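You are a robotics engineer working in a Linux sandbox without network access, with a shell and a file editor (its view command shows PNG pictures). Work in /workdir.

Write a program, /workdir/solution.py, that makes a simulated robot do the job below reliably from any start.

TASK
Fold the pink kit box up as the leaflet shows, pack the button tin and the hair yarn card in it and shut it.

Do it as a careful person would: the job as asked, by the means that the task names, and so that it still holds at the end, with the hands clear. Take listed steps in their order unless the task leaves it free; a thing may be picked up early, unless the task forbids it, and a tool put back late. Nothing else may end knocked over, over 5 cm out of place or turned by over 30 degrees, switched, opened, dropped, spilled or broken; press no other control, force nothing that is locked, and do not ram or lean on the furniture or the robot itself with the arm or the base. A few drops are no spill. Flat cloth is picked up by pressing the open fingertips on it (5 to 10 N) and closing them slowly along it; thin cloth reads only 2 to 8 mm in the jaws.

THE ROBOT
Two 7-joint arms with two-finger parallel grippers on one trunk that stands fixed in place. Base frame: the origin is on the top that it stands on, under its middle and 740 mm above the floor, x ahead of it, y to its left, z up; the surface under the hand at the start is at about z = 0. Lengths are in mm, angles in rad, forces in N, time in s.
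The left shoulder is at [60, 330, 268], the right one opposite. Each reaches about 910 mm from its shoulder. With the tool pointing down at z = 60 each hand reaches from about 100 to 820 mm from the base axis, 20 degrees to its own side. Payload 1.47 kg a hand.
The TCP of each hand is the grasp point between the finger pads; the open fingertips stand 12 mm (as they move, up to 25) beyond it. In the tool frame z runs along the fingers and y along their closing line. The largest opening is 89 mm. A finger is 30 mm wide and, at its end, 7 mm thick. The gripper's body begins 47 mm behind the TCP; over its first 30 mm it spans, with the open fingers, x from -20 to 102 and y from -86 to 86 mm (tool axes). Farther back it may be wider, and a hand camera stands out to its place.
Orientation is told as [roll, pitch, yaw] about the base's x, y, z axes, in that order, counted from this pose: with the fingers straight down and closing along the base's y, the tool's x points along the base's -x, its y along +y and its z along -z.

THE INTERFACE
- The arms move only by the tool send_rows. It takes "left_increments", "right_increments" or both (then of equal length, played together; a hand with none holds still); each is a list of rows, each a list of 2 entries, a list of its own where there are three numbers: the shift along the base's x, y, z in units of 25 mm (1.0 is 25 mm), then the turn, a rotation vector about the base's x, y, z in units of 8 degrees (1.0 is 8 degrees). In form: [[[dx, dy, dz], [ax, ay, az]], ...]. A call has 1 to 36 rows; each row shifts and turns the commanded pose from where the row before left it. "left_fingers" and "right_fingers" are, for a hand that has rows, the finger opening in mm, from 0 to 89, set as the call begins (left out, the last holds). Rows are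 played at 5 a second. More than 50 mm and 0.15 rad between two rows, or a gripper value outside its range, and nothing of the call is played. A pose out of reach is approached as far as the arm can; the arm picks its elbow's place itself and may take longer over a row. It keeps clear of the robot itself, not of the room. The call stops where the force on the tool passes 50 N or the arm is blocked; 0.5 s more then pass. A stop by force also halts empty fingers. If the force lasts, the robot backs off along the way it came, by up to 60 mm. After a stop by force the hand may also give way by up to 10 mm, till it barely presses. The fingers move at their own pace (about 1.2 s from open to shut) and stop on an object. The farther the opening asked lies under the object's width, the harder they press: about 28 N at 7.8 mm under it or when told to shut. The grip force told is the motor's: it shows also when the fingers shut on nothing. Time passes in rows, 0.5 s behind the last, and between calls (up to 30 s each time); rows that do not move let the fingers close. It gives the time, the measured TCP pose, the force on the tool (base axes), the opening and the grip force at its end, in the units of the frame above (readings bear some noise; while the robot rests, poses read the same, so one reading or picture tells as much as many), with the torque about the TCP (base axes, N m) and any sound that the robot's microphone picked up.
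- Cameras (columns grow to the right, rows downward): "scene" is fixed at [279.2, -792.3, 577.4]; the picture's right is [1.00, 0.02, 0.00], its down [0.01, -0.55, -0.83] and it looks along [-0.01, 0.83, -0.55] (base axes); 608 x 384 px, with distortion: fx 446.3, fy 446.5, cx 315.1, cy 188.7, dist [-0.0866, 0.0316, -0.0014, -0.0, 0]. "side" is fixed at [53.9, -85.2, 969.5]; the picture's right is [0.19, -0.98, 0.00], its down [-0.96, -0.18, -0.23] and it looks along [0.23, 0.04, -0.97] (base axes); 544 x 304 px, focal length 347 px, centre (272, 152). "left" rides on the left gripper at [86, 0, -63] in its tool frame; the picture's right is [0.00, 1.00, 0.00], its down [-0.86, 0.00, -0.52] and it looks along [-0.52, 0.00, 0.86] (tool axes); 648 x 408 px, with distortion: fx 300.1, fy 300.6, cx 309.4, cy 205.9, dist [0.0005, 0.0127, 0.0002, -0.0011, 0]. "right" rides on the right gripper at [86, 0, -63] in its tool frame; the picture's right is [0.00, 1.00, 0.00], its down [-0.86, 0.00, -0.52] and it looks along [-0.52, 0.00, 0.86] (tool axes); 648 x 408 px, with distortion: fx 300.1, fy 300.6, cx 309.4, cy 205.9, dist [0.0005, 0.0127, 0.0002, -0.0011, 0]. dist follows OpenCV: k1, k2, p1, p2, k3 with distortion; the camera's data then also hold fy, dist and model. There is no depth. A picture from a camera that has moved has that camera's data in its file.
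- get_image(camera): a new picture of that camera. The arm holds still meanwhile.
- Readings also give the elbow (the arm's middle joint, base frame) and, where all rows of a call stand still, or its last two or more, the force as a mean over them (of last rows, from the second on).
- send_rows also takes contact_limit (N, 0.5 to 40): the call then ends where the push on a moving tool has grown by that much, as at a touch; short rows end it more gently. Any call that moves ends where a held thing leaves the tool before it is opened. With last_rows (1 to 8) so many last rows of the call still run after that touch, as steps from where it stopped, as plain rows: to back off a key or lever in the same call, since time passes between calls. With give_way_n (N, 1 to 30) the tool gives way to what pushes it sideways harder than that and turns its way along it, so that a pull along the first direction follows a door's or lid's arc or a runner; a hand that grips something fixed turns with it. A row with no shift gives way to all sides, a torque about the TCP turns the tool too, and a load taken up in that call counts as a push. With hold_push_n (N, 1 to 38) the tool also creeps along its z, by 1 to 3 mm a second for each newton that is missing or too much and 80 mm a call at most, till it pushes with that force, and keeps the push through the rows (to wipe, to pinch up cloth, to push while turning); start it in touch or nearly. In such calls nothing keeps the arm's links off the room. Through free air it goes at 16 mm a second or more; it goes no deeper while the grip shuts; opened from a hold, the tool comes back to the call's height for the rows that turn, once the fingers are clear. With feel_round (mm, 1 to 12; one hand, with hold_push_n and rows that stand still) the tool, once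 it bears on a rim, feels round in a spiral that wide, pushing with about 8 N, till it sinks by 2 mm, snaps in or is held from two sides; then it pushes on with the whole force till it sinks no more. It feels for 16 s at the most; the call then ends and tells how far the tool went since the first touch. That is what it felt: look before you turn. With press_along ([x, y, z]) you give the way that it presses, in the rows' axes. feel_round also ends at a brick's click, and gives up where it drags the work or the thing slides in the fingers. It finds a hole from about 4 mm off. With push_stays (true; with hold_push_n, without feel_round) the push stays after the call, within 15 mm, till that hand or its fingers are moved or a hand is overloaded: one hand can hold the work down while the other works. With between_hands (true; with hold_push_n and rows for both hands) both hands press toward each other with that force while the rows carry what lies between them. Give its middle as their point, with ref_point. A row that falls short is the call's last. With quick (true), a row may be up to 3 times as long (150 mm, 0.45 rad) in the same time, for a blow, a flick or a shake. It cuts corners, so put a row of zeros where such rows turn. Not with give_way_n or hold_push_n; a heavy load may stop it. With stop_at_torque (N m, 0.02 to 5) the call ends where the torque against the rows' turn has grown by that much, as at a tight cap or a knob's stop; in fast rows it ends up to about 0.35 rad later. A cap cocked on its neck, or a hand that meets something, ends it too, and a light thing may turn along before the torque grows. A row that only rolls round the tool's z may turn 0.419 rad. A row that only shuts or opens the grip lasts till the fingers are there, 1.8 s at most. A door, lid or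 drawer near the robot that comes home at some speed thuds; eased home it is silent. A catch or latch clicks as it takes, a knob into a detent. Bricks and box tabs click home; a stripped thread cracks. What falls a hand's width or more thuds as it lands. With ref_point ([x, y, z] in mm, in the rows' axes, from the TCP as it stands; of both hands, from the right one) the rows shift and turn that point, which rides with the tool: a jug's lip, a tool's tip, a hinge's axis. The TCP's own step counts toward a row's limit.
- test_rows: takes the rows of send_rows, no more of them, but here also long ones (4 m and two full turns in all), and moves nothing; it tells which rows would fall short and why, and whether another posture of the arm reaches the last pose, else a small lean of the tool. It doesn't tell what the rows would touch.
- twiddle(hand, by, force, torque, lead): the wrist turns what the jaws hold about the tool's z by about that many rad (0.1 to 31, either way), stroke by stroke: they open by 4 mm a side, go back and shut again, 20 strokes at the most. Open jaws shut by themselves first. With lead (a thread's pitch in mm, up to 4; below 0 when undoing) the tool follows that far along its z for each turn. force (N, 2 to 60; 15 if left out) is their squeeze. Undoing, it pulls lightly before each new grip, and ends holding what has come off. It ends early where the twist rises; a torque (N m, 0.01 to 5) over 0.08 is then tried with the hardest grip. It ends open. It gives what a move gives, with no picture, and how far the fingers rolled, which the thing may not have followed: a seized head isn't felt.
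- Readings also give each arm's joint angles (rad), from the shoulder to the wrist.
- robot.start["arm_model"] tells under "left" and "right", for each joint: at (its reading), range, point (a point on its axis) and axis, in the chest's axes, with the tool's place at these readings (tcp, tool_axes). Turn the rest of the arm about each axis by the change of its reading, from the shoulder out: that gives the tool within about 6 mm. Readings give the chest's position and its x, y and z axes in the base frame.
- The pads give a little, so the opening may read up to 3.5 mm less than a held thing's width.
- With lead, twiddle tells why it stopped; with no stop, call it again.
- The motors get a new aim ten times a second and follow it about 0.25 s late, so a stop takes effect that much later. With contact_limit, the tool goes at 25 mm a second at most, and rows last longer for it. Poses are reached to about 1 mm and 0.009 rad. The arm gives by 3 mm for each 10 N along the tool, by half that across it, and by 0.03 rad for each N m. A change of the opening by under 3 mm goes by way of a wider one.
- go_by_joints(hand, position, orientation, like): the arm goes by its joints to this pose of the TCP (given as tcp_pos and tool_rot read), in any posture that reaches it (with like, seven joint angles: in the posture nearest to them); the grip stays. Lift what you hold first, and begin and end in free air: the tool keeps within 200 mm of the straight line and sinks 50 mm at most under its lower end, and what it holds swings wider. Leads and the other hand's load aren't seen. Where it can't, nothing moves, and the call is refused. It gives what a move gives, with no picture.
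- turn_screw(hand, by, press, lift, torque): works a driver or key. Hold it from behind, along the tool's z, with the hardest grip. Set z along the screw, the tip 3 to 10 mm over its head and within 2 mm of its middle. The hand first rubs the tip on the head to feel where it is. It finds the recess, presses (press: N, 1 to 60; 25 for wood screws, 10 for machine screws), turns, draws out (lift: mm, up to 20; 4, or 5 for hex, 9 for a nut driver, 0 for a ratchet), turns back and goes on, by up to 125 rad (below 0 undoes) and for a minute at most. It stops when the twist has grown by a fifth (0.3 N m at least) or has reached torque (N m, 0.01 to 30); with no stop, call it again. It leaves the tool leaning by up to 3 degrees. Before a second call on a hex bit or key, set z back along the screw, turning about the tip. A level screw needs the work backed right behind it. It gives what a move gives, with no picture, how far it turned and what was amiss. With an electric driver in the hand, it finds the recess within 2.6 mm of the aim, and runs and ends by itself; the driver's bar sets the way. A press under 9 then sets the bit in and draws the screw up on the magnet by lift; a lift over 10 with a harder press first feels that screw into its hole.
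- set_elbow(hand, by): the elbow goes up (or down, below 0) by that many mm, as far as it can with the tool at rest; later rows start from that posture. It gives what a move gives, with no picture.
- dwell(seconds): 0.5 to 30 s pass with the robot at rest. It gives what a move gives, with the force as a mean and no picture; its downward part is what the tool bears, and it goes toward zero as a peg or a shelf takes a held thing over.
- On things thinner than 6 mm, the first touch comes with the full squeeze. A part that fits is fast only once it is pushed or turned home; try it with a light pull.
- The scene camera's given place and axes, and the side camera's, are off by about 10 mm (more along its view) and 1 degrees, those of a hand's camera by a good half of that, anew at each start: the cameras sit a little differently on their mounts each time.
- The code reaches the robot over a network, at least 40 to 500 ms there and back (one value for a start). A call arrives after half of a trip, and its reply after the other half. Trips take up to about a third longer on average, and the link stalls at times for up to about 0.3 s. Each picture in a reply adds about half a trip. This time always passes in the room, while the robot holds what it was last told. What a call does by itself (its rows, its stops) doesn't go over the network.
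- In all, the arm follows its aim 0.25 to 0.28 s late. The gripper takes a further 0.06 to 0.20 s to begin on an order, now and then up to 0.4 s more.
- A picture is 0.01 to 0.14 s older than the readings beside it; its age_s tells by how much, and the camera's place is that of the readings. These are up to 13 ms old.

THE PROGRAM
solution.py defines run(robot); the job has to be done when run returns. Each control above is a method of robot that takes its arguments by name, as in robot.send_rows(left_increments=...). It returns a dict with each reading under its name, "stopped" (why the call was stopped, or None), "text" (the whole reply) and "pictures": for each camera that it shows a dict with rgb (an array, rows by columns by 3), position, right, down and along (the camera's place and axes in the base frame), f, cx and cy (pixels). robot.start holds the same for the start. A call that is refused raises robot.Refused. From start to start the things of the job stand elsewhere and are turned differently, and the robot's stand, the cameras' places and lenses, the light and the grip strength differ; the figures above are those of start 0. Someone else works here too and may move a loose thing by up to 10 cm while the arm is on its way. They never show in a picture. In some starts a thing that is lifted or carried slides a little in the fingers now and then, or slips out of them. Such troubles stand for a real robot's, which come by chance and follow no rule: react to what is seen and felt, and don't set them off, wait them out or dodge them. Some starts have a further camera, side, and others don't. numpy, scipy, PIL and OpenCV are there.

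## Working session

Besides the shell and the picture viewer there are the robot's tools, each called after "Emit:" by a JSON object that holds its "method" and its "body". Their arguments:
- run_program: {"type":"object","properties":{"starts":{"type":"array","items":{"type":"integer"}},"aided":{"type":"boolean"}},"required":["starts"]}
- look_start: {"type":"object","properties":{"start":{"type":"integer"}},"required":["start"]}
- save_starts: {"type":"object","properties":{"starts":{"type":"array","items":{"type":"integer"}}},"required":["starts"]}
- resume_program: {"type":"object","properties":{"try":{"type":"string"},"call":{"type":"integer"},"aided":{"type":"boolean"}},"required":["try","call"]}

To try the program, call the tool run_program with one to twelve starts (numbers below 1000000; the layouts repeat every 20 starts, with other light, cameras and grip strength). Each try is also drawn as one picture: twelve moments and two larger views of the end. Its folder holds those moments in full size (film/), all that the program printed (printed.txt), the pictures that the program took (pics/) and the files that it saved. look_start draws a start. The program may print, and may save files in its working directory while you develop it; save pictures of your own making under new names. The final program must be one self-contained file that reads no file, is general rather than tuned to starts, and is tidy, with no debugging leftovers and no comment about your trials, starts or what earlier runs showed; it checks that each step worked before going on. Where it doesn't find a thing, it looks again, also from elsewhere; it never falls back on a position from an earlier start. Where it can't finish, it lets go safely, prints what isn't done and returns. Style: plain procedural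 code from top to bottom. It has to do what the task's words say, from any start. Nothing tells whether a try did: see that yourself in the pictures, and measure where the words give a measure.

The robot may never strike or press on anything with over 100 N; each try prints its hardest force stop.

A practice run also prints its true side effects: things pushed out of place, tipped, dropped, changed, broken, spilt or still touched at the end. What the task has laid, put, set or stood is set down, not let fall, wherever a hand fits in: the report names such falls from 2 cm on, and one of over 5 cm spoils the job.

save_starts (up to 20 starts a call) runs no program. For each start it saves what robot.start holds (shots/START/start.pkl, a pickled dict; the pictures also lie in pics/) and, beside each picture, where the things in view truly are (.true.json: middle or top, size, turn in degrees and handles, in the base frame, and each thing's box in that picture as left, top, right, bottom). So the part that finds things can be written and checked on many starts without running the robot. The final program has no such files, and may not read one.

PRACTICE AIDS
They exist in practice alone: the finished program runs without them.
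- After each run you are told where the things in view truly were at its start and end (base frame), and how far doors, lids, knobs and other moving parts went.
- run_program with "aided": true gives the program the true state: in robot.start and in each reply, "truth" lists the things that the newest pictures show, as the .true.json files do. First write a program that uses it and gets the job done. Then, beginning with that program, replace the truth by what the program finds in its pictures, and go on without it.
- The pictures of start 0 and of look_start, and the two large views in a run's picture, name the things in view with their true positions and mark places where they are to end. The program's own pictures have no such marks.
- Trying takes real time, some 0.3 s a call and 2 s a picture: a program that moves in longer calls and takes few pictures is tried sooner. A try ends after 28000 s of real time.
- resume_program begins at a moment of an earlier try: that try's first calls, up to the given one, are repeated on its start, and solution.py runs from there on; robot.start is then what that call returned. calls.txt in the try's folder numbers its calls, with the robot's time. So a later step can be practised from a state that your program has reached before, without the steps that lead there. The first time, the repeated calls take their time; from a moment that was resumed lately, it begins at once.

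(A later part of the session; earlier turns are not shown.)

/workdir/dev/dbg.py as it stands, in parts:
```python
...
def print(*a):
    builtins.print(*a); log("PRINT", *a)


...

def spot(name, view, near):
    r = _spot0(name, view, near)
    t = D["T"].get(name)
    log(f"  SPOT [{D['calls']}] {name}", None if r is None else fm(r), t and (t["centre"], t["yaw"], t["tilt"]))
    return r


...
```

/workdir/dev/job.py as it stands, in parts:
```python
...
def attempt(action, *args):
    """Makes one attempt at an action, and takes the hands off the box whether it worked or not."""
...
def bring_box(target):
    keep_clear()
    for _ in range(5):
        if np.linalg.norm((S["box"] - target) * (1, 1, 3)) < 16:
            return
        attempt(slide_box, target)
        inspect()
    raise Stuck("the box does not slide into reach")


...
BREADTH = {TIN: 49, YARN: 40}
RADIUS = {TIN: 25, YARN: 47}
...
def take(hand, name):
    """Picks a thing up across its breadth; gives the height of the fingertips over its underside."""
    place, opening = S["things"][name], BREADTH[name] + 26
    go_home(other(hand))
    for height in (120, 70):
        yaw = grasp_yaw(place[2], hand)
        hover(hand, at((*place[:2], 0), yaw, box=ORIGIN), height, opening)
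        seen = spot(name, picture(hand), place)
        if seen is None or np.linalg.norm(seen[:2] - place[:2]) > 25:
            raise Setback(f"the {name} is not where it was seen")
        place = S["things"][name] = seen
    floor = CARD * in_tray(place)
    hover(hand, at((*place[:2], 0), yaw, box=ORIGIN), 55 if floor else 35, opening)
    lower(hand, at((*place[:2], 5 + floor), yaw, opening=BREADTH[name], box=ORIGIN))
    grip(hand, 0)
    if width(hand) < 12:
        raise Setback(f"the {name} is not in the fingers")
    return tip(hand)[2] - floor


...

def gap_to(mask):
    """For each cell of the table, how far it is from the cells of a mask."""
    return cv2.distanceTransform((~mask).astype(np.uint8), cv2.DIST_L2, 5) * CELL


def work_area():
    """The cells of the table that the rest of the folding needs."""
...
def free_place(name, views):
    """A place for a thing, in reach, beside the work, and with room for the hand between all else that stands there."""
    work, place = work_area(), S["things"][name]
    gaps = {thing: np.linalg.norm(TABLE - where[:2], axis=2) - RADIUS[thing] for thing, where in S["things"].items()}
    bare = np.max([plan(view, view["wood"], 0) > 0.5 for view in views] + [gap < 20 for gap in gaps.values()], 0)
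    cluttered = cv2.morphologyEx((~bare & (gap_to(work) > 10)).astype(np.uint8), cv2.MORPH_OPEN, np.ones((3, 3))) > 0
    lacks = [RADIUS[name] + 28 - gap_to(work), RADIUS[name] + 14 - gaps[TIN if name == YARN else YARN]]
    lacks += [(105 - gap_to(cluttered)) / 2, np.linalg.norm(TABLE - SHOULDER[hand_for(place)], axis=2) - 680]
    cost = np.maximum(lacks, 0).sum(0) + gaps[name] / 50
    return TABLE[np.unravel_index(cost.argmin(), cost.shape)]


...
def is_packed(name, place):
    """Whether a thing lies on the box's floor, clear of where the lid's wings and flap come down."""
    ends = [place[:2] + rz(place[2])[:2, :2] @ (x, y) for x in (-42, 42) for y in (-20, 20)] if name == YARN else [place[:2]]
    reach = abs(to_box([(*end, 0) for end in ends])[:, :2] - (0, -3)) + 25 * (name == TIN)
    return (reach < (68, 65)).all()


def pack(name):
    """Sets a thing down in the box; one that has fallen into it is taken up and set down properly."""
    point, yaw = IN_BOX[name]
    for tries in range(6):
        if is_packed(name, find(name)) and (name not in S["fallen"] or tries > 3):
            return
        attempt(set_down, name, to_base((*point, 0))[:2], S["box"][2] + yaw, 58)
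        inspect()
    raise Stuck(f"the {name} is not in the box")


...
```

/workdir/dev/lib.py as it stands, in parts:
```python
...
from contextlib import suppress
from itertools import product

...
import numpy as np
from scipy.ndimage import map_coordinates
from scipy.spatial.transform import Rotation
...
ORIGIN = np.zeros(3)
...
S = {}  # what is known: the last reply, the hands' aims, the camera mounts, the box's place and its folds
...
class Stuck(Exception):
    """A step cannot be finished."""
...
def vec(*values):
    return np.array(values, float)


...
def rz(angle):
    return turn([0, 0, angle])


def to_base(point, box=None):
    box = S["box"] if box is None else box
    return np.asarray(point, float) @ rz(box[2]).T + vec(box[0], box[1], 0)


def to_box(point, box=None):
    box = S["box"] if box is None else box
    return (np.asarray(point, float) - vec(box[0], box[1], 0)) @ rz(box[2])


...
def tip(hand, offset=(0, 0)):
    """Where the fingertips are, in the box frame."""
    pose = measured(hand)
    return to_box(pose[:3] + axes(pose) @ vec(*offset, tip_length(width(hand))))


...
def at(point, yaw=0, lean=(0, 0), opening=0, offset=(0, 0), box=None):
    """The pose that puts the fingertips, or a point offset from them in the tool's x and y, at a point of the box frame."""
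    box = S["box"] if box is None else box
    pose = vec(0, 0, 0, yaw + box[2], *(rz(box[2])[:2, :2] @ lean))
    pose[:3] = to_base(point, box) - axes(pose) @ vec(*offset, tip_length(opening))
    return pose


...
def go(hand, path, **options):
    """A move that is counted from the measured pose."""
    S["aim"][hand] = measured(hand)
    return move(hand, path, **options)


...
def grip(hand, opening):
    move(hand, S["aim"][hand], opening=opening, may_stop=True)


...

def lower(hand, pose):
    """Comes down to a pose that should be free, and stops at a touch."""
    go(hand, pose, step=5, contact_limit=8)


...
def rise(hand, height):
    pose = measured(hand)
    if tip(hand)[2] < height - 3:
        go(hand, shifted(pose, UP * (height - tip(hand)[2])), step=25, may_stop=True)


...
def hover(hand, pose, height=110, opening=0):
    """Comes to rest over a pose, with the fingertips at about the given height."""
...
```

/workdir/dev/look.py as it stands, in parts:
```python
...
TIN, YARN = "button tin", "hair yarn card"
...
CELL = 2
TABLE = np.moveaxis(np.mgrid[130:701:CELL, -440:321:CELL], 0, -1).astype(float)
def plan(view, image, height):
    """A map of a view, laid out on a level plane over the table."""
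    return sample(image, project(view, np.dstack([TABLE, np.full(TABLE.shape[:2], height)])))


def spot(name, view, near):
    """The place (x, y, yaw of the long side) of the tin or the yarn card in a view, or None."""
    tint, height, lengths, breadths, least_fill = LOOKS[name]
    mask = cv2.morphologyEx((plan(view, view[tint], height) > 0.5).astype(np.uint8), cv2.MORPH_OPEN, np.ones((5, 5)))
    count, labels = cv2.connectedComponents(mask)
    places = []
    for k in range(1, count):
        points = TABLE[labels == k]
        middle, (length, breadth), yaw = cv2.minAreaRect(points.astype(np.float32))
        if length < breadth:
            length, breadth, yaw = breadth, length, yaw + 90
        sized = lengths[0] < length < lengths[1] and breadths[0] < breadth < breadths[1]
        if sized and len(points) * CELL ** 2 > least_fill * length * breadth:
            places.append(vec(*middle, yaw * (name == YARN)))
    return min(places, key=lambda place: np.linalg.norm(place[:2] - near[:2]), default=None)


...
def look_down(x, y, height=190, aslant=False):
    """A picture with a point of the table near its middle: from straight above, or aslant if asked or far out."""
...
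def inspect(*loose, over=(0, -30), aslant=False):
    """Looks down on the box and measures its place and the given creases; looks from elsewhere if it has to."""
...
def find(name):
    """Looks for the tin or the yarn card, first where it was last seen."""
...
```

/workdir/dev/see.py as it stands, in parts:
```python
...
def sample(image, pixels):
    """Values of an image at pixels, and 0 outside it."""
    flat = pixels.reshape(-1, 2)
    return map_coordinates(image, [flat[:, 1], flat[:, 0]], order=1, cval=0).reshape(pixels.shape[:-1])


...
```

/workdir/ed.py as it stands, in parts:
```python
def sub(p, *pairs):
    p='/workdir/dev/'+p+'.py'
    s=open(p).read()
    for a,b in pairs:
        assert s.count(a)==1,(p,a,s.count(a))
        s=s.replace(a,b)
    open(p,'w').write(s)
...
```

View /workdir/v/take.png

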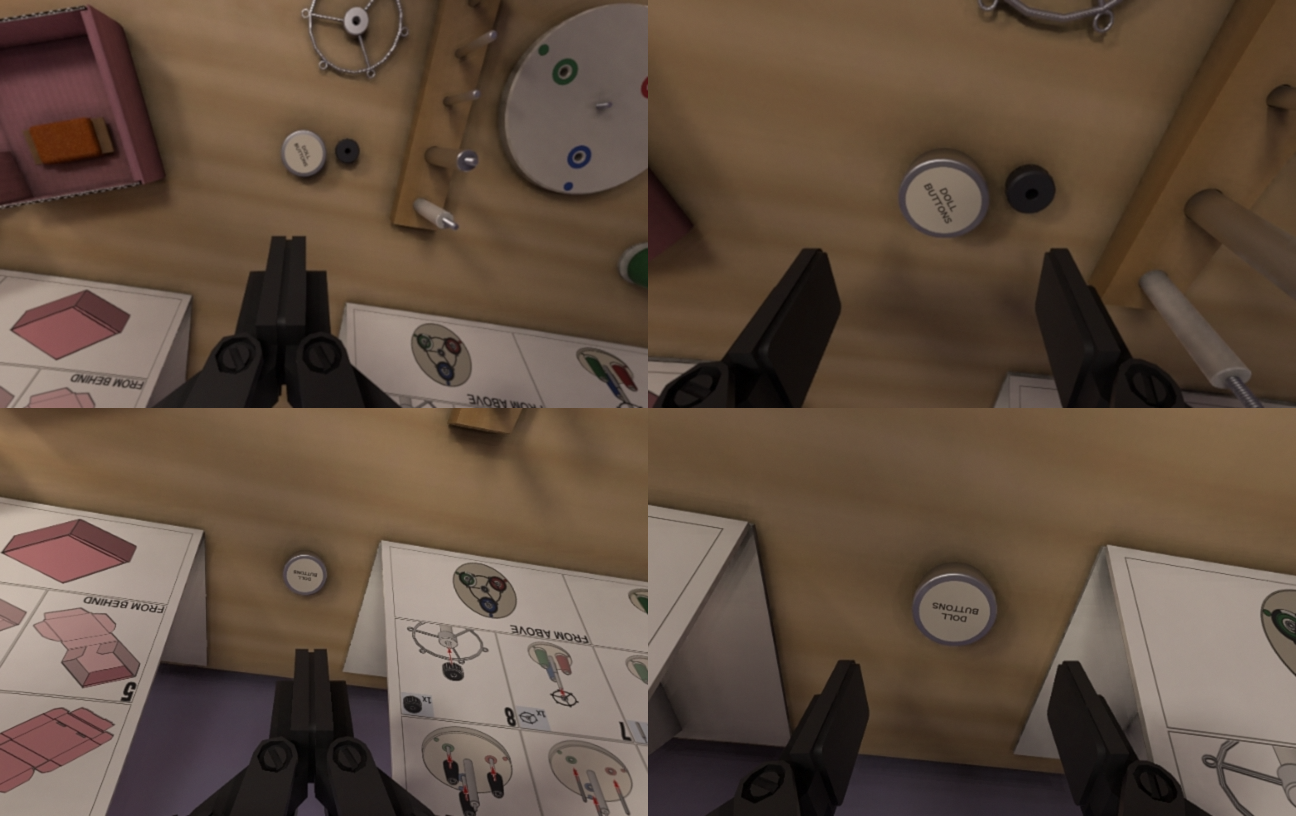

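```bash
cd /workdir; cat off.py place.py ed.py; sed -n 20,23p runs/056_start46/log.txt | cut -c1-150; for d in runs/05[36]*; do echo $d $(grep -E "put_aside/set_down" $d/log.txt | grep -c STOP) $(grep -E "FIT.*calibrate" $d/log.txt | head -1| cut -d' ' -f7-9) "|" $(awk '/STAGE 7/{f=1} f&&/SPOT/' $d/log.txt | head -2 | sed 's/.*(\[//; s/\].*//' | tr '\n' '|'); done
```

```text
import json,glob,time
exec(''.join(open(f'/workdir/dev/{n}.py').read() for n in ('lib','see','look','job')))
np.set_printoptions(precision=2,suppress=True,linewidth=200)
def load(path):
    path=path.rsplit('.',1)[0] if path.endswith(('.png','.json')) else path
    c=json.load(open(path+'.json'));c['rgb']=cv2.imread(path+'.png')[:,:,::-1].copy()
    for k in ('position','right','down','along'):c[k]=np.array(c[k])
    c.setdefault('hand',path.split('_')[-1]);c['path']=path
    return tinted(c)
def fresh(): S['mount']={h:np.zeros(6) for h in HANDS}
def overlay(v,box,folds,scale=2,all=False):
    im=cv2.resize(np.clip(v['rgb'][:,:,::-1]*(130/v['rgb'].mean()),0,255).astype(np.uint8),None,fx=scale,fy=scale,interpolation=cv2.INTER_CUBIC)
    n,p,px,no=outline(v,box,folds)
    for q in px: cv2.circle(im,tuple(np.round((q+0.5)*scale-0.5).astype(int)),1,(0,255,0),-1)
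    cv2.putText(im,v['path'][-24:],(4,14),0,0.5,(0,255,255))
    return im
fresh()
def restore(v):
    S['mount']={h:np.array(m) for h,m in v['mount'].items()};S['box']=np.array(v['sbox']);S['folds']=dict(v['sfolds']);return v
import re,sys
exec(open('/workdir/off.py').read())
ims=[]
for d in sys.argv[1:]:
    V=[json.load(open(f)) | {'f_':f} for f in sorted(glob.glob(f'runs/{d}/v00*.json'))]
    P=[v['f_'] for v in V if v['stack'][-3:]==['put_aside','look_down','picture']][:2]
    views=[load(p) for p in P]; restore(views[0]); S['locked']=False
    S['things']={}
    for v in V[:12]+[views[0],views[1]]:
        for n,t in v['things'].items(): S['things'].setdefault(n,vec(t[0],t[1],t[3]))
    im=np.dstack([plan(views[0],views[0]['rgb'][...,2-k].astype(float),0) for k in range(3)]).astype(np.uint8).copy()
    im[work_area()]//=2
    px=lambda p:tuple(np.round((p[1::-1]-TABLE[0,0,::-1])/CELL).astype(int))
    for n in (YARN,TIN):
        p=S['things'][n]
        if np.linalg.norm(TABLE[work_area()] - p[:2], axis=1).min() <= RADIUS[n] + 10:
            q=free_place(n,views); S['things'][n]=vec(*q,0)
            print(d,n,p,hand_for(p),q,round(np.linalg.norm(TABLE[work_area()] - q, axis=1).min()-RADIUS[n]))
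        cv2.circle(im,px(S['things'][n]),RADIUS[n]//2,(0,255,0),1)
    cv2.putText(im,d,(4,14),0,0.5,(0,255,255))
    ims.append(im[:,100:])
cv2.imwrite('v/a.png',np.vstack([np.hstack(ims[i:i+4]) for i in range(0,len(ims),4)]))
def sub(p, *pairs):
    p='/workdir/dev/'+p+'.py'
    s=open(p).read()
    for a,b in pairs:
        assert s.count(a)==1,(p,a,s.count(a))
        s=s.replace(a,b)
    open(p,'w').write(s)
def fun(p, name, new):
    """replace a top-level function"""
    import re
    p='/workdir/dev/'+p+'.py'
    s=open(p).read()
    m=re.search(r'^def '+name+r'\(.*?(?=^\S|\Z)', s[s.index('def '+name+'('):].replace('def '+name+'(','def '+name+'(',1), re.S|re.M) if False else None
    i=s.index('\ndef '+name+'(')+1
    m=re.search(r'\n\n\n(?=\S)',s[i:])
    j=i+m.start() if m else len(s.rstrip('\n'))
    s=s[:i]+new.strip('\n')+s[j:]
    open(p,'w').write(s)
[27] hover/go_home | l 28.6 298.1 240.4 F 0.8 -0.0 0.4 j 0.3 -0.2 -0.0   
[28] look_down/hover | l 128.1 119.8 227.8 F 0.5 -0.5 -0.2 j 0.5 -0.0 0.2   
  SPOT [29] button tin 434.0 8.0 0.0 ([434.0, 7.0, 10.0], -99.0, 0)
[30] look_down/hover | l 131.4 121.3 231.4 F 0.3 0.3 -0.1 j 0.5 0.0 0.2   
runs/053_start17 2 224.5 -73.4 -7.1 | 552.0, 132.0, 10.0|464.0, 131.0, 10.0|
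runs/053_start19 2 245.7 -41.9 14.4 | 554.0, 172.0, 10.0|472.0, 143.0, 10.0|
runs/053_start23 2 174.7 -73.1 -32.4 | 544.0, 134.0, 10.0|456.0, 126.0, 10.0|
runs/053_start24 3 281.4 -167.4 -33.4 |
runs/053_start25 1 207.7 -78.0 14.2 | 364.0, 157.0, 10.0|456.0, 131.0, 10.0|
runs/053_start26 2 257.3 40.1 -42.6 | 592.0, 178.0, 10.0|503.0, 169.0, 10.0|
runs/053_start28 1 288.6 3.9 3.4 | 488.0, 99.0, 10.0|554.0, 154.0, 10.0|
runs/053_start30 2 184.6 -100.6 10.0 | 543.0, 135.0, 10.0|456.0, 129.0, 10.0|
runs/053_start32 1 303.2 -105.5 -16.3 | 517.0, 5.0, 10.0|554.0, 81.0, 10.0|
runs/053_start35 1 301.9 -8.8 -30.6 | 506.0, 140.0, 10.0|587.0, 169.0, 10.0|
runs/053_start38 2 198.7 -47.4 9.7 | 548.0, 171.0, 10.0|468.0, 142.0, 10.0|
runs/053_start7 1 283.4 -111.4 -14.4 | 521.0, 6.0, 10.0|499.0, 92.0, 10.0|
runs/056_start40 2 215.5 16.9 -17.0 | 472.0, 218.0, 10.0|459.0, 131.0, 10.0|
runs/056_start41 2 258.8 -133.0 1.7 | 600.0, 60.0, 10.0|508.0, 46.0, 10.0|
runs/056_start42 1 285.1 -46.2 14.5 | 530.0, 62.0, 10.0|470.0, 128.0, 10.0|
runs/056_start43 2 174.4 -73.8 -32.3 | 545.0, 128.0, 10.0|458.0, 125.0, 10.0|
runs/056_start44 2 282.5 -168.1 -33.7 | 545.0, 139.0, 10.0|532.0, 53.0, 10.0|
runs/056_start45 1 209.3 -77.0 14.3 | 373.0, 208.0, 10.0|455.0, 126.0, 10.0|
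runs/056_start46 2 257.1 40.3 -42.7 | 591.0, 178.0, 10.0|503.0, 167.0, 10.0|
runs/056_start47 1 284.3 -110.7 -14.4 | 521.0, 6.0, 10.0|498.0, 90.0, 10.0|
runs/056_start48 1 288.2 3.9 3.5 | 488.0, 99.0, 10.0|551.0, 153.0, 10.0|
runs/056_start49 2 329.9 5.0 -27.0 | 640.0, 172.0, 10.0|555.0, 156.0, 10.0|
runs/056_start50 2 186.1 -101.2 9.9 | 548.0, 124.0, 10.0|458.0, 126.0, 10.0|
runs/056_start51 2 302.3 -5.3 -37.2 | 629.0, 136.0, 10.0|540.0, 130.0, 10.0|
```

```bash
cd /workdir; python3 place.py 056_start46 056_start49 056_start51 053_start35 056_start41 056_start48 056_start44 053_start19; python3 -c "
import cv2;a=cv2.imread('/workdir/v/a.png');print(a.shape);cv2.imwrite('/workdir/v/a.png',cv2.resize(a,None,fx=1.4,fy=1.4))"; for s in 46 49 51 41; do grep -h "MOVED" runs/056_start$s/log.txt; done; grep -h MOVED runs/053*/log.txt | head
```

```text
056_start46 hair yarn card [ 344. -187.  -75.] left [506. 168.] 29
056_start46 button tin [434.   7. -99.] left [592. 178.] 137
056_start49 hair yarn card [ 482. -102. -108.] left [554. 156.] 30
056_start49 button tin [525.  47.  41.] left [640. 172.] 137
056_start51 hair yarn card [ 441. -148.  -84.] left [542. 130.] 29
056_start51 button tin [469. -29. -99.] left [628. 134.] 135
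053_start35 hair yarn card [508. -44. -85.] left [588. 168.] 93
056_start41 hair yarn card [ 438. -265.  -79.] right [510.  46.] 29
056_start41 button tin [ 468.  -77. -124.] left [596.  60.] 107
056_start48 hair yarn card [ 484.  -70. -103.] left [554. 156.] 81
056_start44 hair yarn card [ 463. -220. -112.] right [530.  56.] 51
056_start44 button tin [481. -15. -95.] left [606.  96.] 143
053_start19 hair yarn card [ 428. -116.  -99.] left [472. 144.] 49
053_start19 button tin [398.  97.  24.] left [554. 172.] 154
(572, 1124, 3)
  MOVED [586..588] thread stand leaflet [683.0, 453.0, 133.0] -> [684.0, 454.0, 133.0]
  MOVED [597..599] thread stand leaflet [684.0, 454.0, 133.0] -> [684.0, 455.0, 133.0]
  MOVED [599..600] thread stand leaflet [684.0, 455.0, 133.0] -> [685.0, 455.0, 133.0]
  MOVED [1..30] spool pin [240.0, 326.0, 40.0] -> [284.0, 319.0, 40.0]
  MOVED [35..38] spool pin [284.0, 319.0, 40.0] -> [240.0, 326.0, 40.0]
  MOVED [51..52] spool pin [240.0, 326.0, 40.0] -> [284.0, 319.0, 40.0]
  MOVED [70..73] spool pin [284.0, 319.0, 40.0] -> [240.0, 326.0, 40.0]
  MOVED [73..531] spool pin [240.0, 326.0, 40.0] -> [195.0, 333.0, 40.0]
  MOVED [531..578] spool pin [195.0, 333.0, 40.0] -> [240.0, 326.0, 40.0]
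  MOVED [578..638] spool pin [240.0, 326.0, 40.0] -> [284.0, 319.0, 40.0]
  MOVED [660..668] spool pin [284.0, 319.0, 40.0] -> [240.0, 326.0, 40.0]
  MOVED [1..3] spool pin [275.0, 361.0, 40.0] -> [231.0, 368.0, 40.0]
  MOVED [3..34] spool pin [231.0, 368.0, 40.0] -> [320.0, 354.0, 40.0]
```

View /workdir/v/a.png

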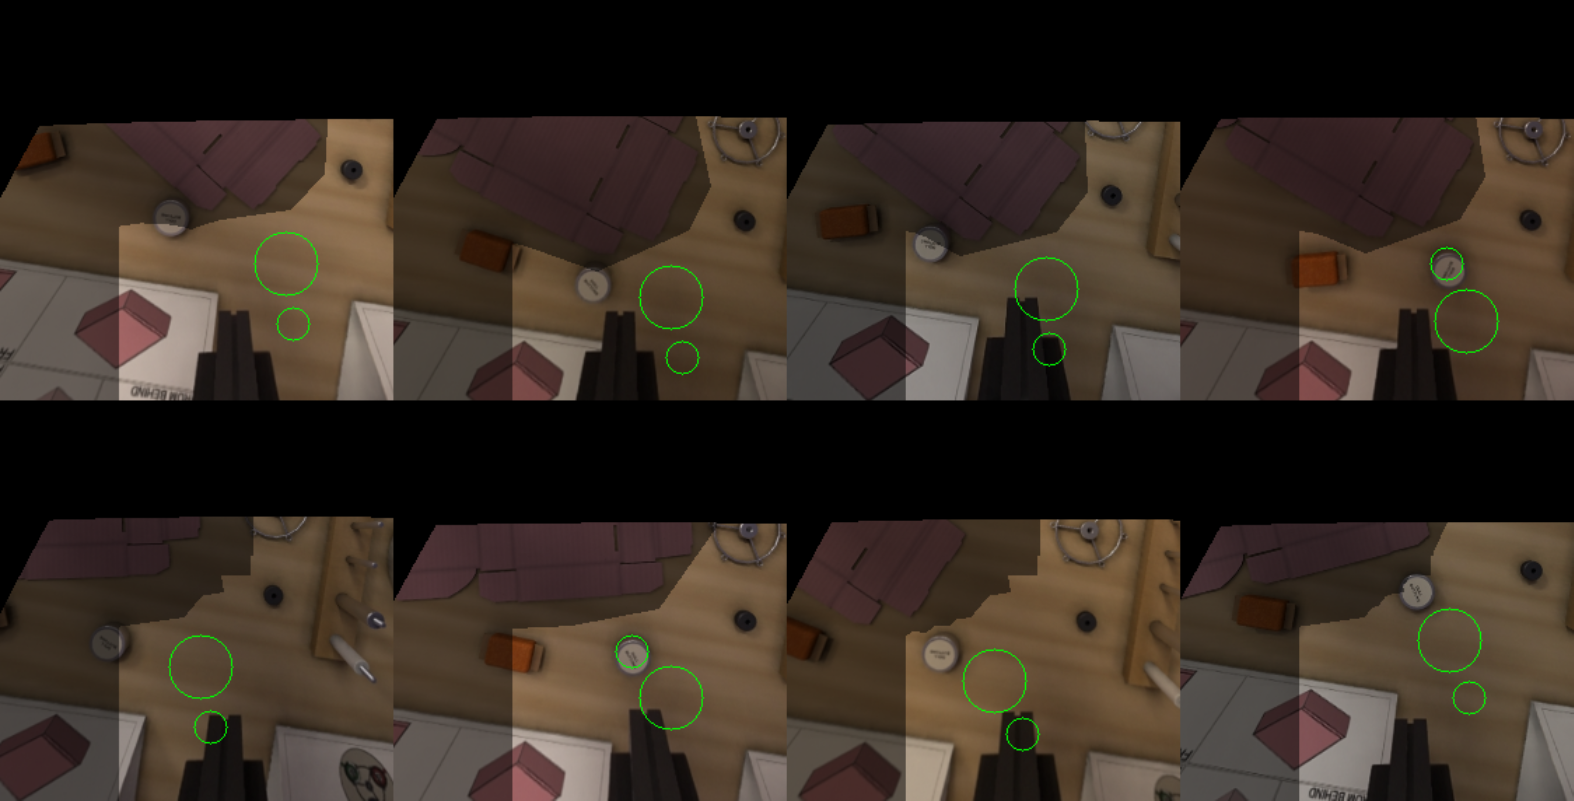

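```bash
cd /workdir; cp -r dev old/dev_056 2>/dev/null; python3 - <<'E'
exec(open('/workdir/ed.py').read())
sub('lib',("from itertools import product","from itertools import count, product"),
 ("from scipy.ndimage import map_coordinates","from scipy.ndimage import distance_transform_edt, map_coordinates"))
sub('see',("""def spot(name, view, near):
    \"\"\"The place (x, y, yaw of the long side) of the tin or the yarn card in a view, or None.\"\"\"""",
'''def gap_to(mask, stretch=1):
    """For each cell of the table, how far it is from the cells of a mask; x counts so many times as much as y."""
    return distance_transform_edt(~mask, (CELL * stretch, CELL))


def roomy_yaw(view, middle):
    """The yaw at which a hand finds the most room round the tin: for its fingers first, then for its knuckles and camera."""
    floor = S["locked"] & (abs(to_box(np.dstack([TABLE, 0 * TABLE[..., 0]]))) < 70).all(-1)
    low_card = (plan(view, view["pink"], 10) > 0.5) & (floor | (not S["folds"]))
    bare = (plan(view, view["wood"], 10) > 0.5) | low_card | (np.linalg.norm(TABLE - middle, axis=2) < 33)
    lack = np.maximum(8 - gap_to(cv2.morphologyEx((~bare).astype(np.uint8), cv2.MORPH_OPEN, np.ones((3, 3))) > 0), 0)
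    fingers, body = list(product((-15, 0, 15), (-42, -35, 35, 42))), [*product((-15, 15), (-80, -62, 62, 80)), (-86, 0), (-105, 0)]

    def cost(yaw):
        cells = [(middle + np.array(part) @ rz(yaw)[:2, :2].T - TABLE[0, 0]) / CELL for part in (fingers, body)]
        return sample(lack, cells[0][:, ::-1]).sum() + sample(lack, cells[1][:, ::-1]).sum() / 6 + abs(yaw) / 15

    return min(range(-15, 151, 15), key=cost)


def spot(name, view, near):
    """The place (x, y, yaw of the hand that takes it) of the tin or the yarn card in a view, or None."""'''),
 ("places.append(vec(*middle, yaw * (name == YARN)))","places.append(vec(*middle, yaw if name == YARN else roomy_yaw(view, vec(*middle))))"),
 ("count, labels = cv2.connectedComponents(mask)","parts, labels = cv2.connectedComponents(mask)"),("for k in range(1, count):","for k in range(1, parts):"))
sub('job',('''def gap_to(mask):
    """For each cell of the table, how far it is from the cells of a mask."""
    return cv2.distanceTransform((~mask).astype(np.uint8), cv2.DIST_L2, 5) * CELL


''',''),
("(105 - gap_to(cluttered)) / 2","(120 - gap_to(cluttered, 2)) / 2"),
('''    for _ in range(5):
        if np.linalg.norm((S["box"] - target) * (1, 1, 3)) < 16:
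            return
        attempt(slide_box, target)
        inspect()
    raise Stuck("the box does not slide into reach")
''','''    for tries in count():
        if np.linalg.norm((S["box"] - target) * (1, 1, 3)) < 16:
            return
        if tries == 5:
            raise Stuck("the box does not slide into reach")
        attempt(slide_box, target)
        inspect()
'''),
('''    for _ in range(5):
        place = find(name)
        if np.linalg.norm(TABLE[work_area()] - place[:2], axis=1).min() > RADIUS[name] + 10:
            return
        attempt(set_down, name, free_place(name, [look_down(450, 90, 230), look_down(470, -100, 230)]), 0, 26)
    raise Stuck(f"there is no room to put the {name} aside")
''','''    for tries in count():
        place = find(name)
        if np.linalg.norm(TABLE[work_area()] - place[:2], axis=1).min() > RADIUS[name] + 10:
            return
        if tries == 5:
            raise Stuck(f"there is no room to put the {name} aside")
        attempt(set_down, name, free_place(name, [look_down(450, 90, 230), look_down(470, -100, 230)]), 0, 26)
'''),
('''    for tries in range(6):
        if is_packed(name, find(name)) and (name not in S["fallen"] or tries > 3):
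            return
        attempt(set_down, name, to_base((*point, 0))[:2], S["box"][2] + yaw, 58)
        inspect()
    raise Stuck(f"the {name} is not in the box")
''','''    for tries in count():
        if is_packed(name, find(name)) and (name not in S["fallen"] or tries > 3):
            return
        if tries == 6:
            raise Stuck(f"the {name} is not in the box")
        attempt(set_down, name, to_base((*point, 0))[:2], S["box"][2] + yaw, 58)
        inspect()
'''),
("BREADTH[name] + 26","BREADTH[name] + 20"),
('''    hover(hand, at((*place[:2], 0), yaw, box=ORIGIN), 55 if floor else 35, opening)
    lower(hand, at((*place[:2], 5 + floor), yaw, opening=BREADTH[name], box=ORIGIN))
''','''    down = at((*place[:2], 5 + floor), yaw, opening=BREADTH[name], box=ORIGIN)
    hover(hand, down, 55 if floor else 35, opening)
    if not lower(hand, down, may_stop=True):  # something stands close by: once more, with the fingers hardly open
        rise(hand, tip(hand)[2] + 8)
        grip(hand, BREADTH[name] + 6)
        lower(hand, down)
'''))
sub('lib',('''def lower(hand, pose):
    """Comes down to a pose that should be free, and stops at a touch."""
    go(hand, pose, step=5, contact_limit=8)''','''def lower(hand, pose, may_stop=False):
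    """Comes down to a pose that should be free, and stops at a touch."""
    return go(hand, pose, step=5, contact_limit=8, may_stop=may_stop)'''))
E
sed -i 's/^fresh()$/fresh(); S["locked"]=False; S["folds"]={}; S["box"]=vec(0,0,0)/' off.py
python3 place.py 056_start46 056_start49 056_start51 053_start35 056_start41 056_start48 056_start44 053_start19 056_start40 056_start43 056_start50 053_start17 056_start42 056_start45 056_start47 053_start32; python3 -c "
import cv2;a=cv2.imread('/workdir/v/a.png');print(a.shape);cv2.imwrite('/workdir/v/a.png',cv2.resize(a,None,fx=1.2,fy=1.2))"
```

```text
056_start46 hair yarn card [ 344. -187.  -75.] left [506. 168.] 29
056_start46 button tin [434.   7. -99.] left [592. 178.] 137
056_start49 hair yarn card [ 482. -102. -108.] left [554. 156.] 30
056_start49 button tin [525.  47.  41.] left [640. 172.] 137
056_start51 hair yarn card [ 441. -148.  -84.] left [542. 130.] 29
056_start51 button tin [469. -29. -99.] left [628. 134.] 135
053_start35 hair yarn card [508. -44. -85.] left [588. 168.] 93
056_start41 hair yarn card [ 438. -265.  -79.] right [510.  46.] 29
056_start41 button tin [ 468.  -77. -124.] left [596.  60.] 107
056_start48 hair yarn card [ 484.  -70. -103.] left [554. 156.] 81
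056_start44 hair yarn card [ 463. -220. -112.] right [530.  56.] 51
056_start44 button tin [481. -15. -95.] left [606.  96.] 143
053_start19 hair yarn card [ 428. -116.  -99.] left [472. 144.] 49
053_start19 button tin [398.  97.  24.] left [554. 172.] 154
056_start40 hair yarn card [ 381. -122. -110.] left [460. 130.] 29
056_start40 button tin [ 448.   39. -126.] left [472. 216.] 110
056_start43 hair yarn card [ 323. -167. -125.] left [460. 126.] 28
056_start43 button tin [429.   6. -98.] left [546. 130.] 128
056_start50 hair yarn card [ 396. -154. -131.] left [460. 126.] 28
056_start50 button tin [390.   6. -73.] left [546. 124.] 124
053_start17 hair yarn card [ 405. -143.  -67.] left [466. 130.] 35
053_start17 button tin [396.  79.  34.] left [552. 130.] 132
056_start42 hair yarn card [ 492. -146.  -65.] right [474. 128.] 31
056_start45 hair yarn card [ 446.  -17. -112.] left [460. 126.] 28
056_start47 hair yarn card [ 473. -210.  -64.] right [500.  90.] 45
053_start32 hair yarn card [ 491. -230. -124.] right [556.  82.] 78
(1144, 1124, 3)Traceback (most recent call last):
  File "<stdin>", line 4, in <module>
  File "<string>", line 5, in sub
AssertionError: ('/workdir/dev/see.py', 'def spot(name, view, near):\n    """The place (x, y, yaw of the long side) of the tin or the yarn card in a view, or None."""', 0)
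```

View /workdir/v/a.png

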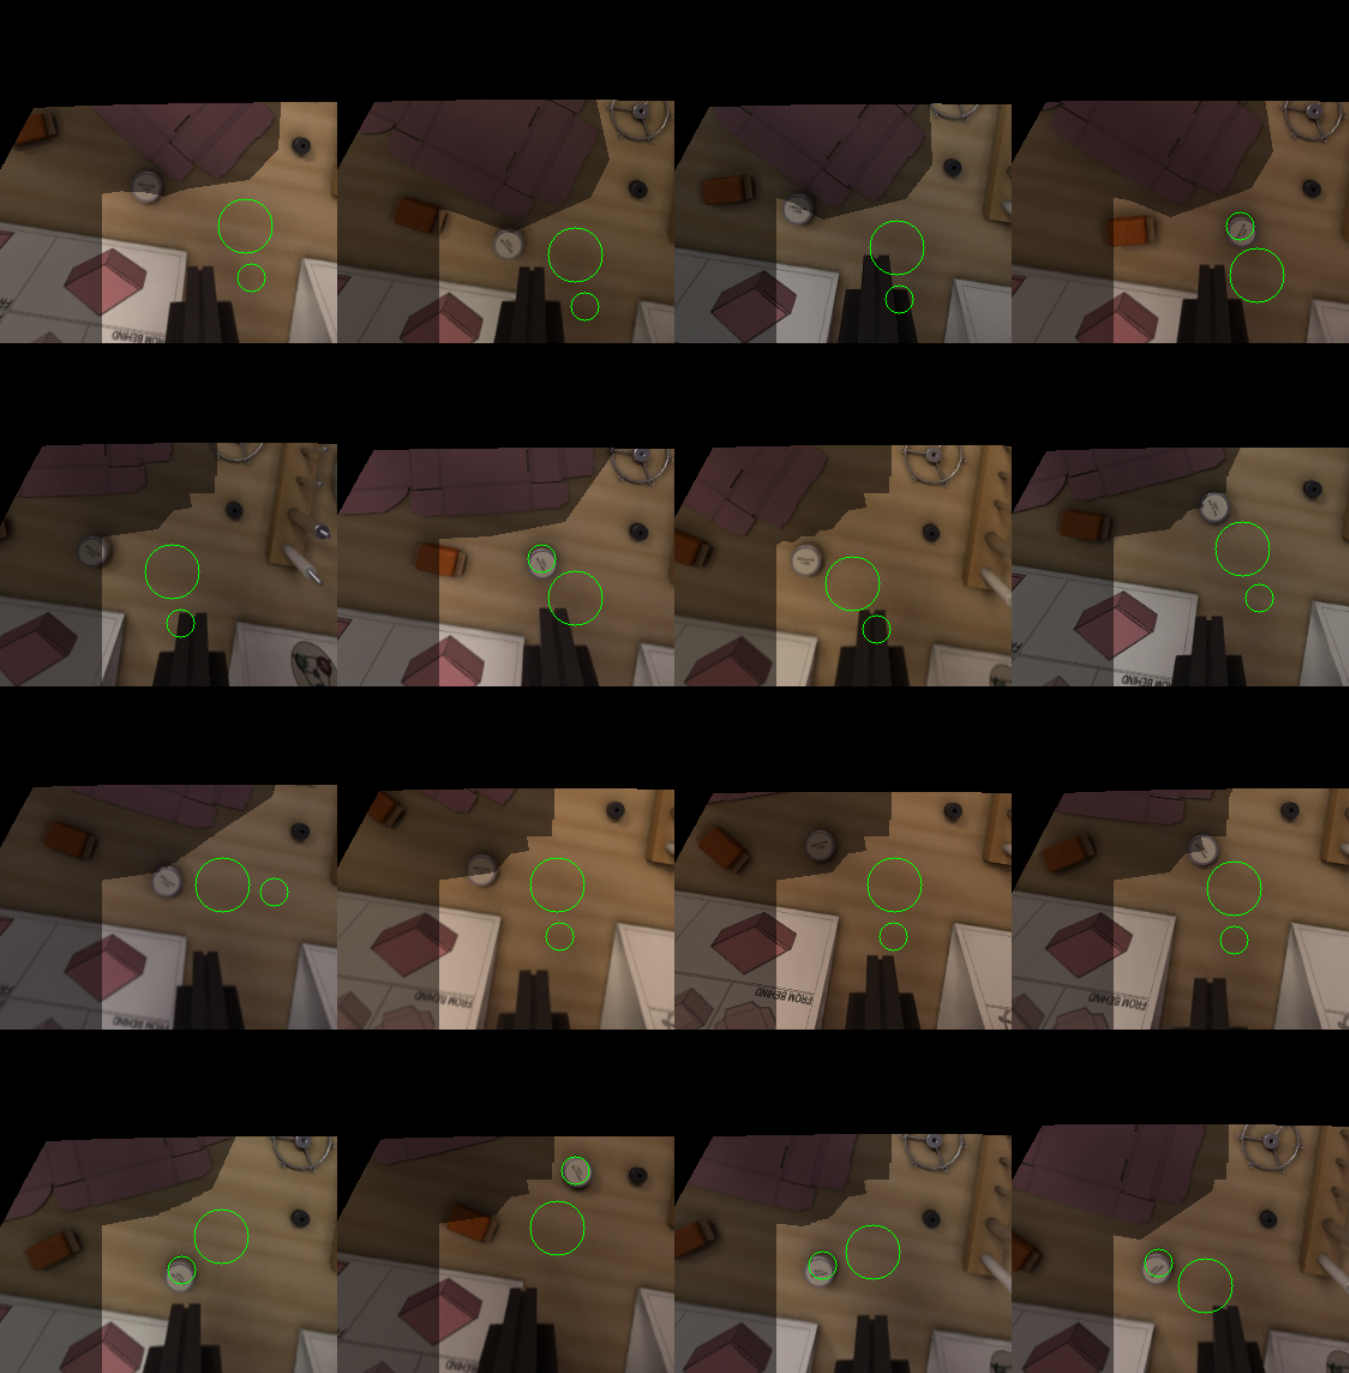

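```bash
cd /workdir; grep -n "def spot" dev/*.py; python3 - <<'E'
exec(open('/workdir/ed.py').read())
f='see' if 'def spot' in open('/workdir/dev/see.py').read() else 'look'
s=open(f'/workdir/dev/{f}.py').read(); i=s.index('def spot'); print(repr(s[i:i+200]))
sub(f,("""def spot(name, view, near):
    \"\"\"The place (x, y, yaw of the long side) of the tin or the yarn card in a view, or None.\"\"\"""",
'''def gap_to(mask, stretch=1):
    """For each cell of the table, how far it is from the cells of a mask; x counts so many times as much as y."""
    return distance_transform_edt(~mask, (CELL * stretch, CELL))


def roomy_yaw(view, middle):
    """The yaw at which a hand finds the most room round the tin: for its fingers first, then for its knuckles and camera."""
    floor = S["locked"] & (abs(to_box(np.dstack([TABLE, 0 * TABLE[..., 0]]))) < 70).all(-1)
    low_card = (plan(view, view["pink"], 10) > 0.5) & (floor | (not S["folds"]))
    bare = (plan(view, view["wood"], 10) > 0.5) | low_card | (np.linalg.norm(TABLE - middle, axis=2) < 33)
    lack = np.maximum(8 - gap_to(cv2.morphologyEx((~bare).astype(np.uint8), cv2.MORPH_OPEN, np.ones((3, 3))) > 0), 0)
    fingers, body = list(product((-15, 0, 15), (-42, -35, 35, 42))), [*product((-15, 15), (-80, -62, 62, 80)), (-86, 0), (-105, 0)]

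    def cost(yaw):
        cells = [(middle + np.array(part) @ rz(yaw)[:2, :2].T - TABLE[0, 0]) / CELL for part in (fingers, body)]
        return sample(lack, cells[0][:, ::-1]).sum() + sample(lack, cells[1][:, ::-1]).sum() / 6 + abs(yaw) / 15

    return min(range(-15, 151, 15), key=cost)


def spot(name, view, near):
    """The place (x, y, yaw of the hand that takes it) of the tin or the yarn card in a view, or None."""'''),
 ("places.append(vec(*middle, yaw * (name == YARN)))","places.append(vec(*middle, yaw if name == YARN else roomy_yaw(view, vec(*middle))))"),
 ("count, labels = cv2.connectedComponents(mask)","parts, labels = cv2.connectedComponents(mask)"),("for k in range(1, count):","for k in range(1, parts):"))
sub('job',('''def gap_to(mask):
    """For each cell of the table, how far it is from the cells of a mask."""
    return cv2.distanceTransform((~mask).astype(np.uint8), cv2.DIST_L2, 5) * CELL


''',''),
("(105 - gap_to(cluttered)) / 2","(120 - gap_to(cluttered, 2)) / 2"),
('''    for _ in range(5):
        if np.linalg.norm((S["box"] - target) * (1, 1, 3)) < 16:
            return
        attempt(slide_box, target)
        inspect()
    raise Stuck("the box does not slide into reach")
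''','''    for tries in count():
        if np.linalg.norm((S["box"] - target) * (1, 1, 3)) < 16:
            return
        if tries == 5:
            raise Stuck("the box does not slide into reach")
        attempt(slide_box, target)
        inspect()
'''),
('''    for _ in range(5):
        place = find(name)
        if np.linalg.norm(TABLE[work_area()] - place[:2], axis=1).min() > RADIUS[name] + 10:
            return
        attempt(set_down, name, free_place(name, [look_down(450, 90, 230), look_down(470, -100, 230)]), 0, 26)
    raise Stuck(f"there is no room to put the {name} aside")
''','''    for tries in count():
        place = find(name)
        if np.linalg.norm(TABLE[work_area()] - place[:2], axis=1).min() > RADIUS[name] + 10:
            return
        if tries == 5:
            raise Stuck(f"there is no room to put the {name} aside")
        attempt(set_down, name, free_place(name, [look_down(450, 90, 230), look_down(470, -100, 230)]), 0, 26)
'''),
('''    for tries in range(6):
        if is_packed(name, find(name)) and (name not in S["fallen"] or tries > 3):
            return
        attempt(set_down, name, to_base((*point, 0))[:2], S["box"][2] + yaw, 58)
        inspect()
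    raise Stuck(f"the {name} is not in the box")
''','''    for tries in count():
        if is_packed(name, find(name)) and (name not in S["fallen"] or tries > 3):
            return
        if tries == 6:
            raise Stuck(f"the {name} is not in the box")
        attempt(set_down, name, to_base((*point, 0))[:2], S["box"][2] + yaw, 58)
        inspect()
'''),
("BREADTH[name] + 26","BREADTH[name] + 20"),
('''    hover(hand, at((*place[:2], 0), yaw, box=ORIGIN), 55 if floor else 35, opening)
    lower(hand, at((*place[:2], 5 + floor), yaw, opening=BREADTH[name], box=ORIGIN))
''','''    down = at((*place[:2], 5 + floor), yaw, opening=BREADTH[name], box=ORIGIN)
    hover(hand, down, 55 if floor else 35, opening)
    if not lower(hand, down, may_stop=True):  # something stands close by: once more, with the fingers hardly open
        rise(hand, tip(hand)[2] + 8)
        grip(hand, BREADTH[name] + 6)
        lower(hand, down)
'''))
sub('lib',('''def lower(hand, pose):
    """Comes down to a pose that should be free, and stops at a touch."""
    go(hand, pose, step=5, contact_limit=8)''','''def lower(hand, pose, may_stop=False):
    """Comes down to a pose that should be free, and stops at a touch."""
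    return go(hand, pose, step=5, contact_limit=8, may_stop=may_stop)'''))
E
python3 place.py 056_start46 056_start49 056_start51 053_start35 056_start41 056_start48 056_start44 053_start19 056_start40 056_start43 056_start50 053_start17 056_start42 056_start45 056_start47 053_start32; python3 -c "
import cv2;a=cv2.imread('/workdir/v/a.png');print(a.shape);cv2.imwrite('/workdir/v/a.png',cv2.resize(a,None,fx=1.2,fy=1.2))"
```

```text
dev/dbg.py:170:def spot(name, view, near):
dev/look.py:17:def spot(name, view, near):
'def spot(name, view, near):\n    """The place (x, y, yaw of the long side) of the tin or the yarn card in a view, or None."""\n    tint, height, lengths, breadths, least_fill = LOOKS[name]\n    mask = cv'
056_start46 hair yarn card [ 344. -187.  -75.] left [508. 158.] 29
056_start46 button tin [434.   7. -99.] left [502. 244.] 77
056_start49 hair yarn card [ 482. -102. -108.] left [566. 126.] 29
056_start49 button tin [525.  47.  41.] left [556. 212.] 77
056_start51 hair yarn card [ 441. -148.  -84.] left [544. 122.] 29
056_start51 button tin [469. -29. -99.] left [536. 208.] 74
053_start35 hair yarn card [508. -44. -85.] left [554.  68.] 28
056_start41 hair yarn card [ 438. -265.  -79.] right [518.   4.] 29
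056_start41 button tin [ 468.  -77. -124.] left [464.  72.] 30
056_start48 hair yarn card [ 484.  -70. -103.] left [528.   4.] 29
056_start44 hair yarn card [ 463. -220. -112.] right [558.  24.] 49
056_start44 button tin [481. -15. -95.] left [478.  58.] 29
053_start19 hair yarn card [ 428. -116.  -99.] left [486.  82.] 28
053_start19 button tin [398.  97.  24.] left [424. 144.] 29
056_start40 hair yarn card [ 381. -122. -110.] left [464. 124.] 29
056_start40 button tin [ 448.   39. -126.] left [502. 202.] 126
056_start43 hair yarn card [ 323. -167. -125.] left [468. 114.] 28
056_start43 button tin [429.   6. -98.] left [464. 200.] 95
056_start50 hair yarn card [ 396. -154. -131.] left [468. 114.] 28
056_start50 button tin [390.   6. -73.] left [466. 200.] 97
053_start17 hair yarn card [ 405. -143.  -67.] left [472. 122.] 36
053_start17 button tin [396.  79.  34.] left [466. 208.] 102
056_start42 hair yarn card [ 492. -146.  -65.] right [472. 126.] 28
056_start45 hair yarn card [ 446.  -17. -112.] left [484.  82.] 28
056_start47 hair yarn card [ 473. -210.  -64.] right [484.  84.] 30
053_start32 hair yarn card [ 491. -230. -124.] right [572.  72.] 85
(1144, 1124, 3)
```

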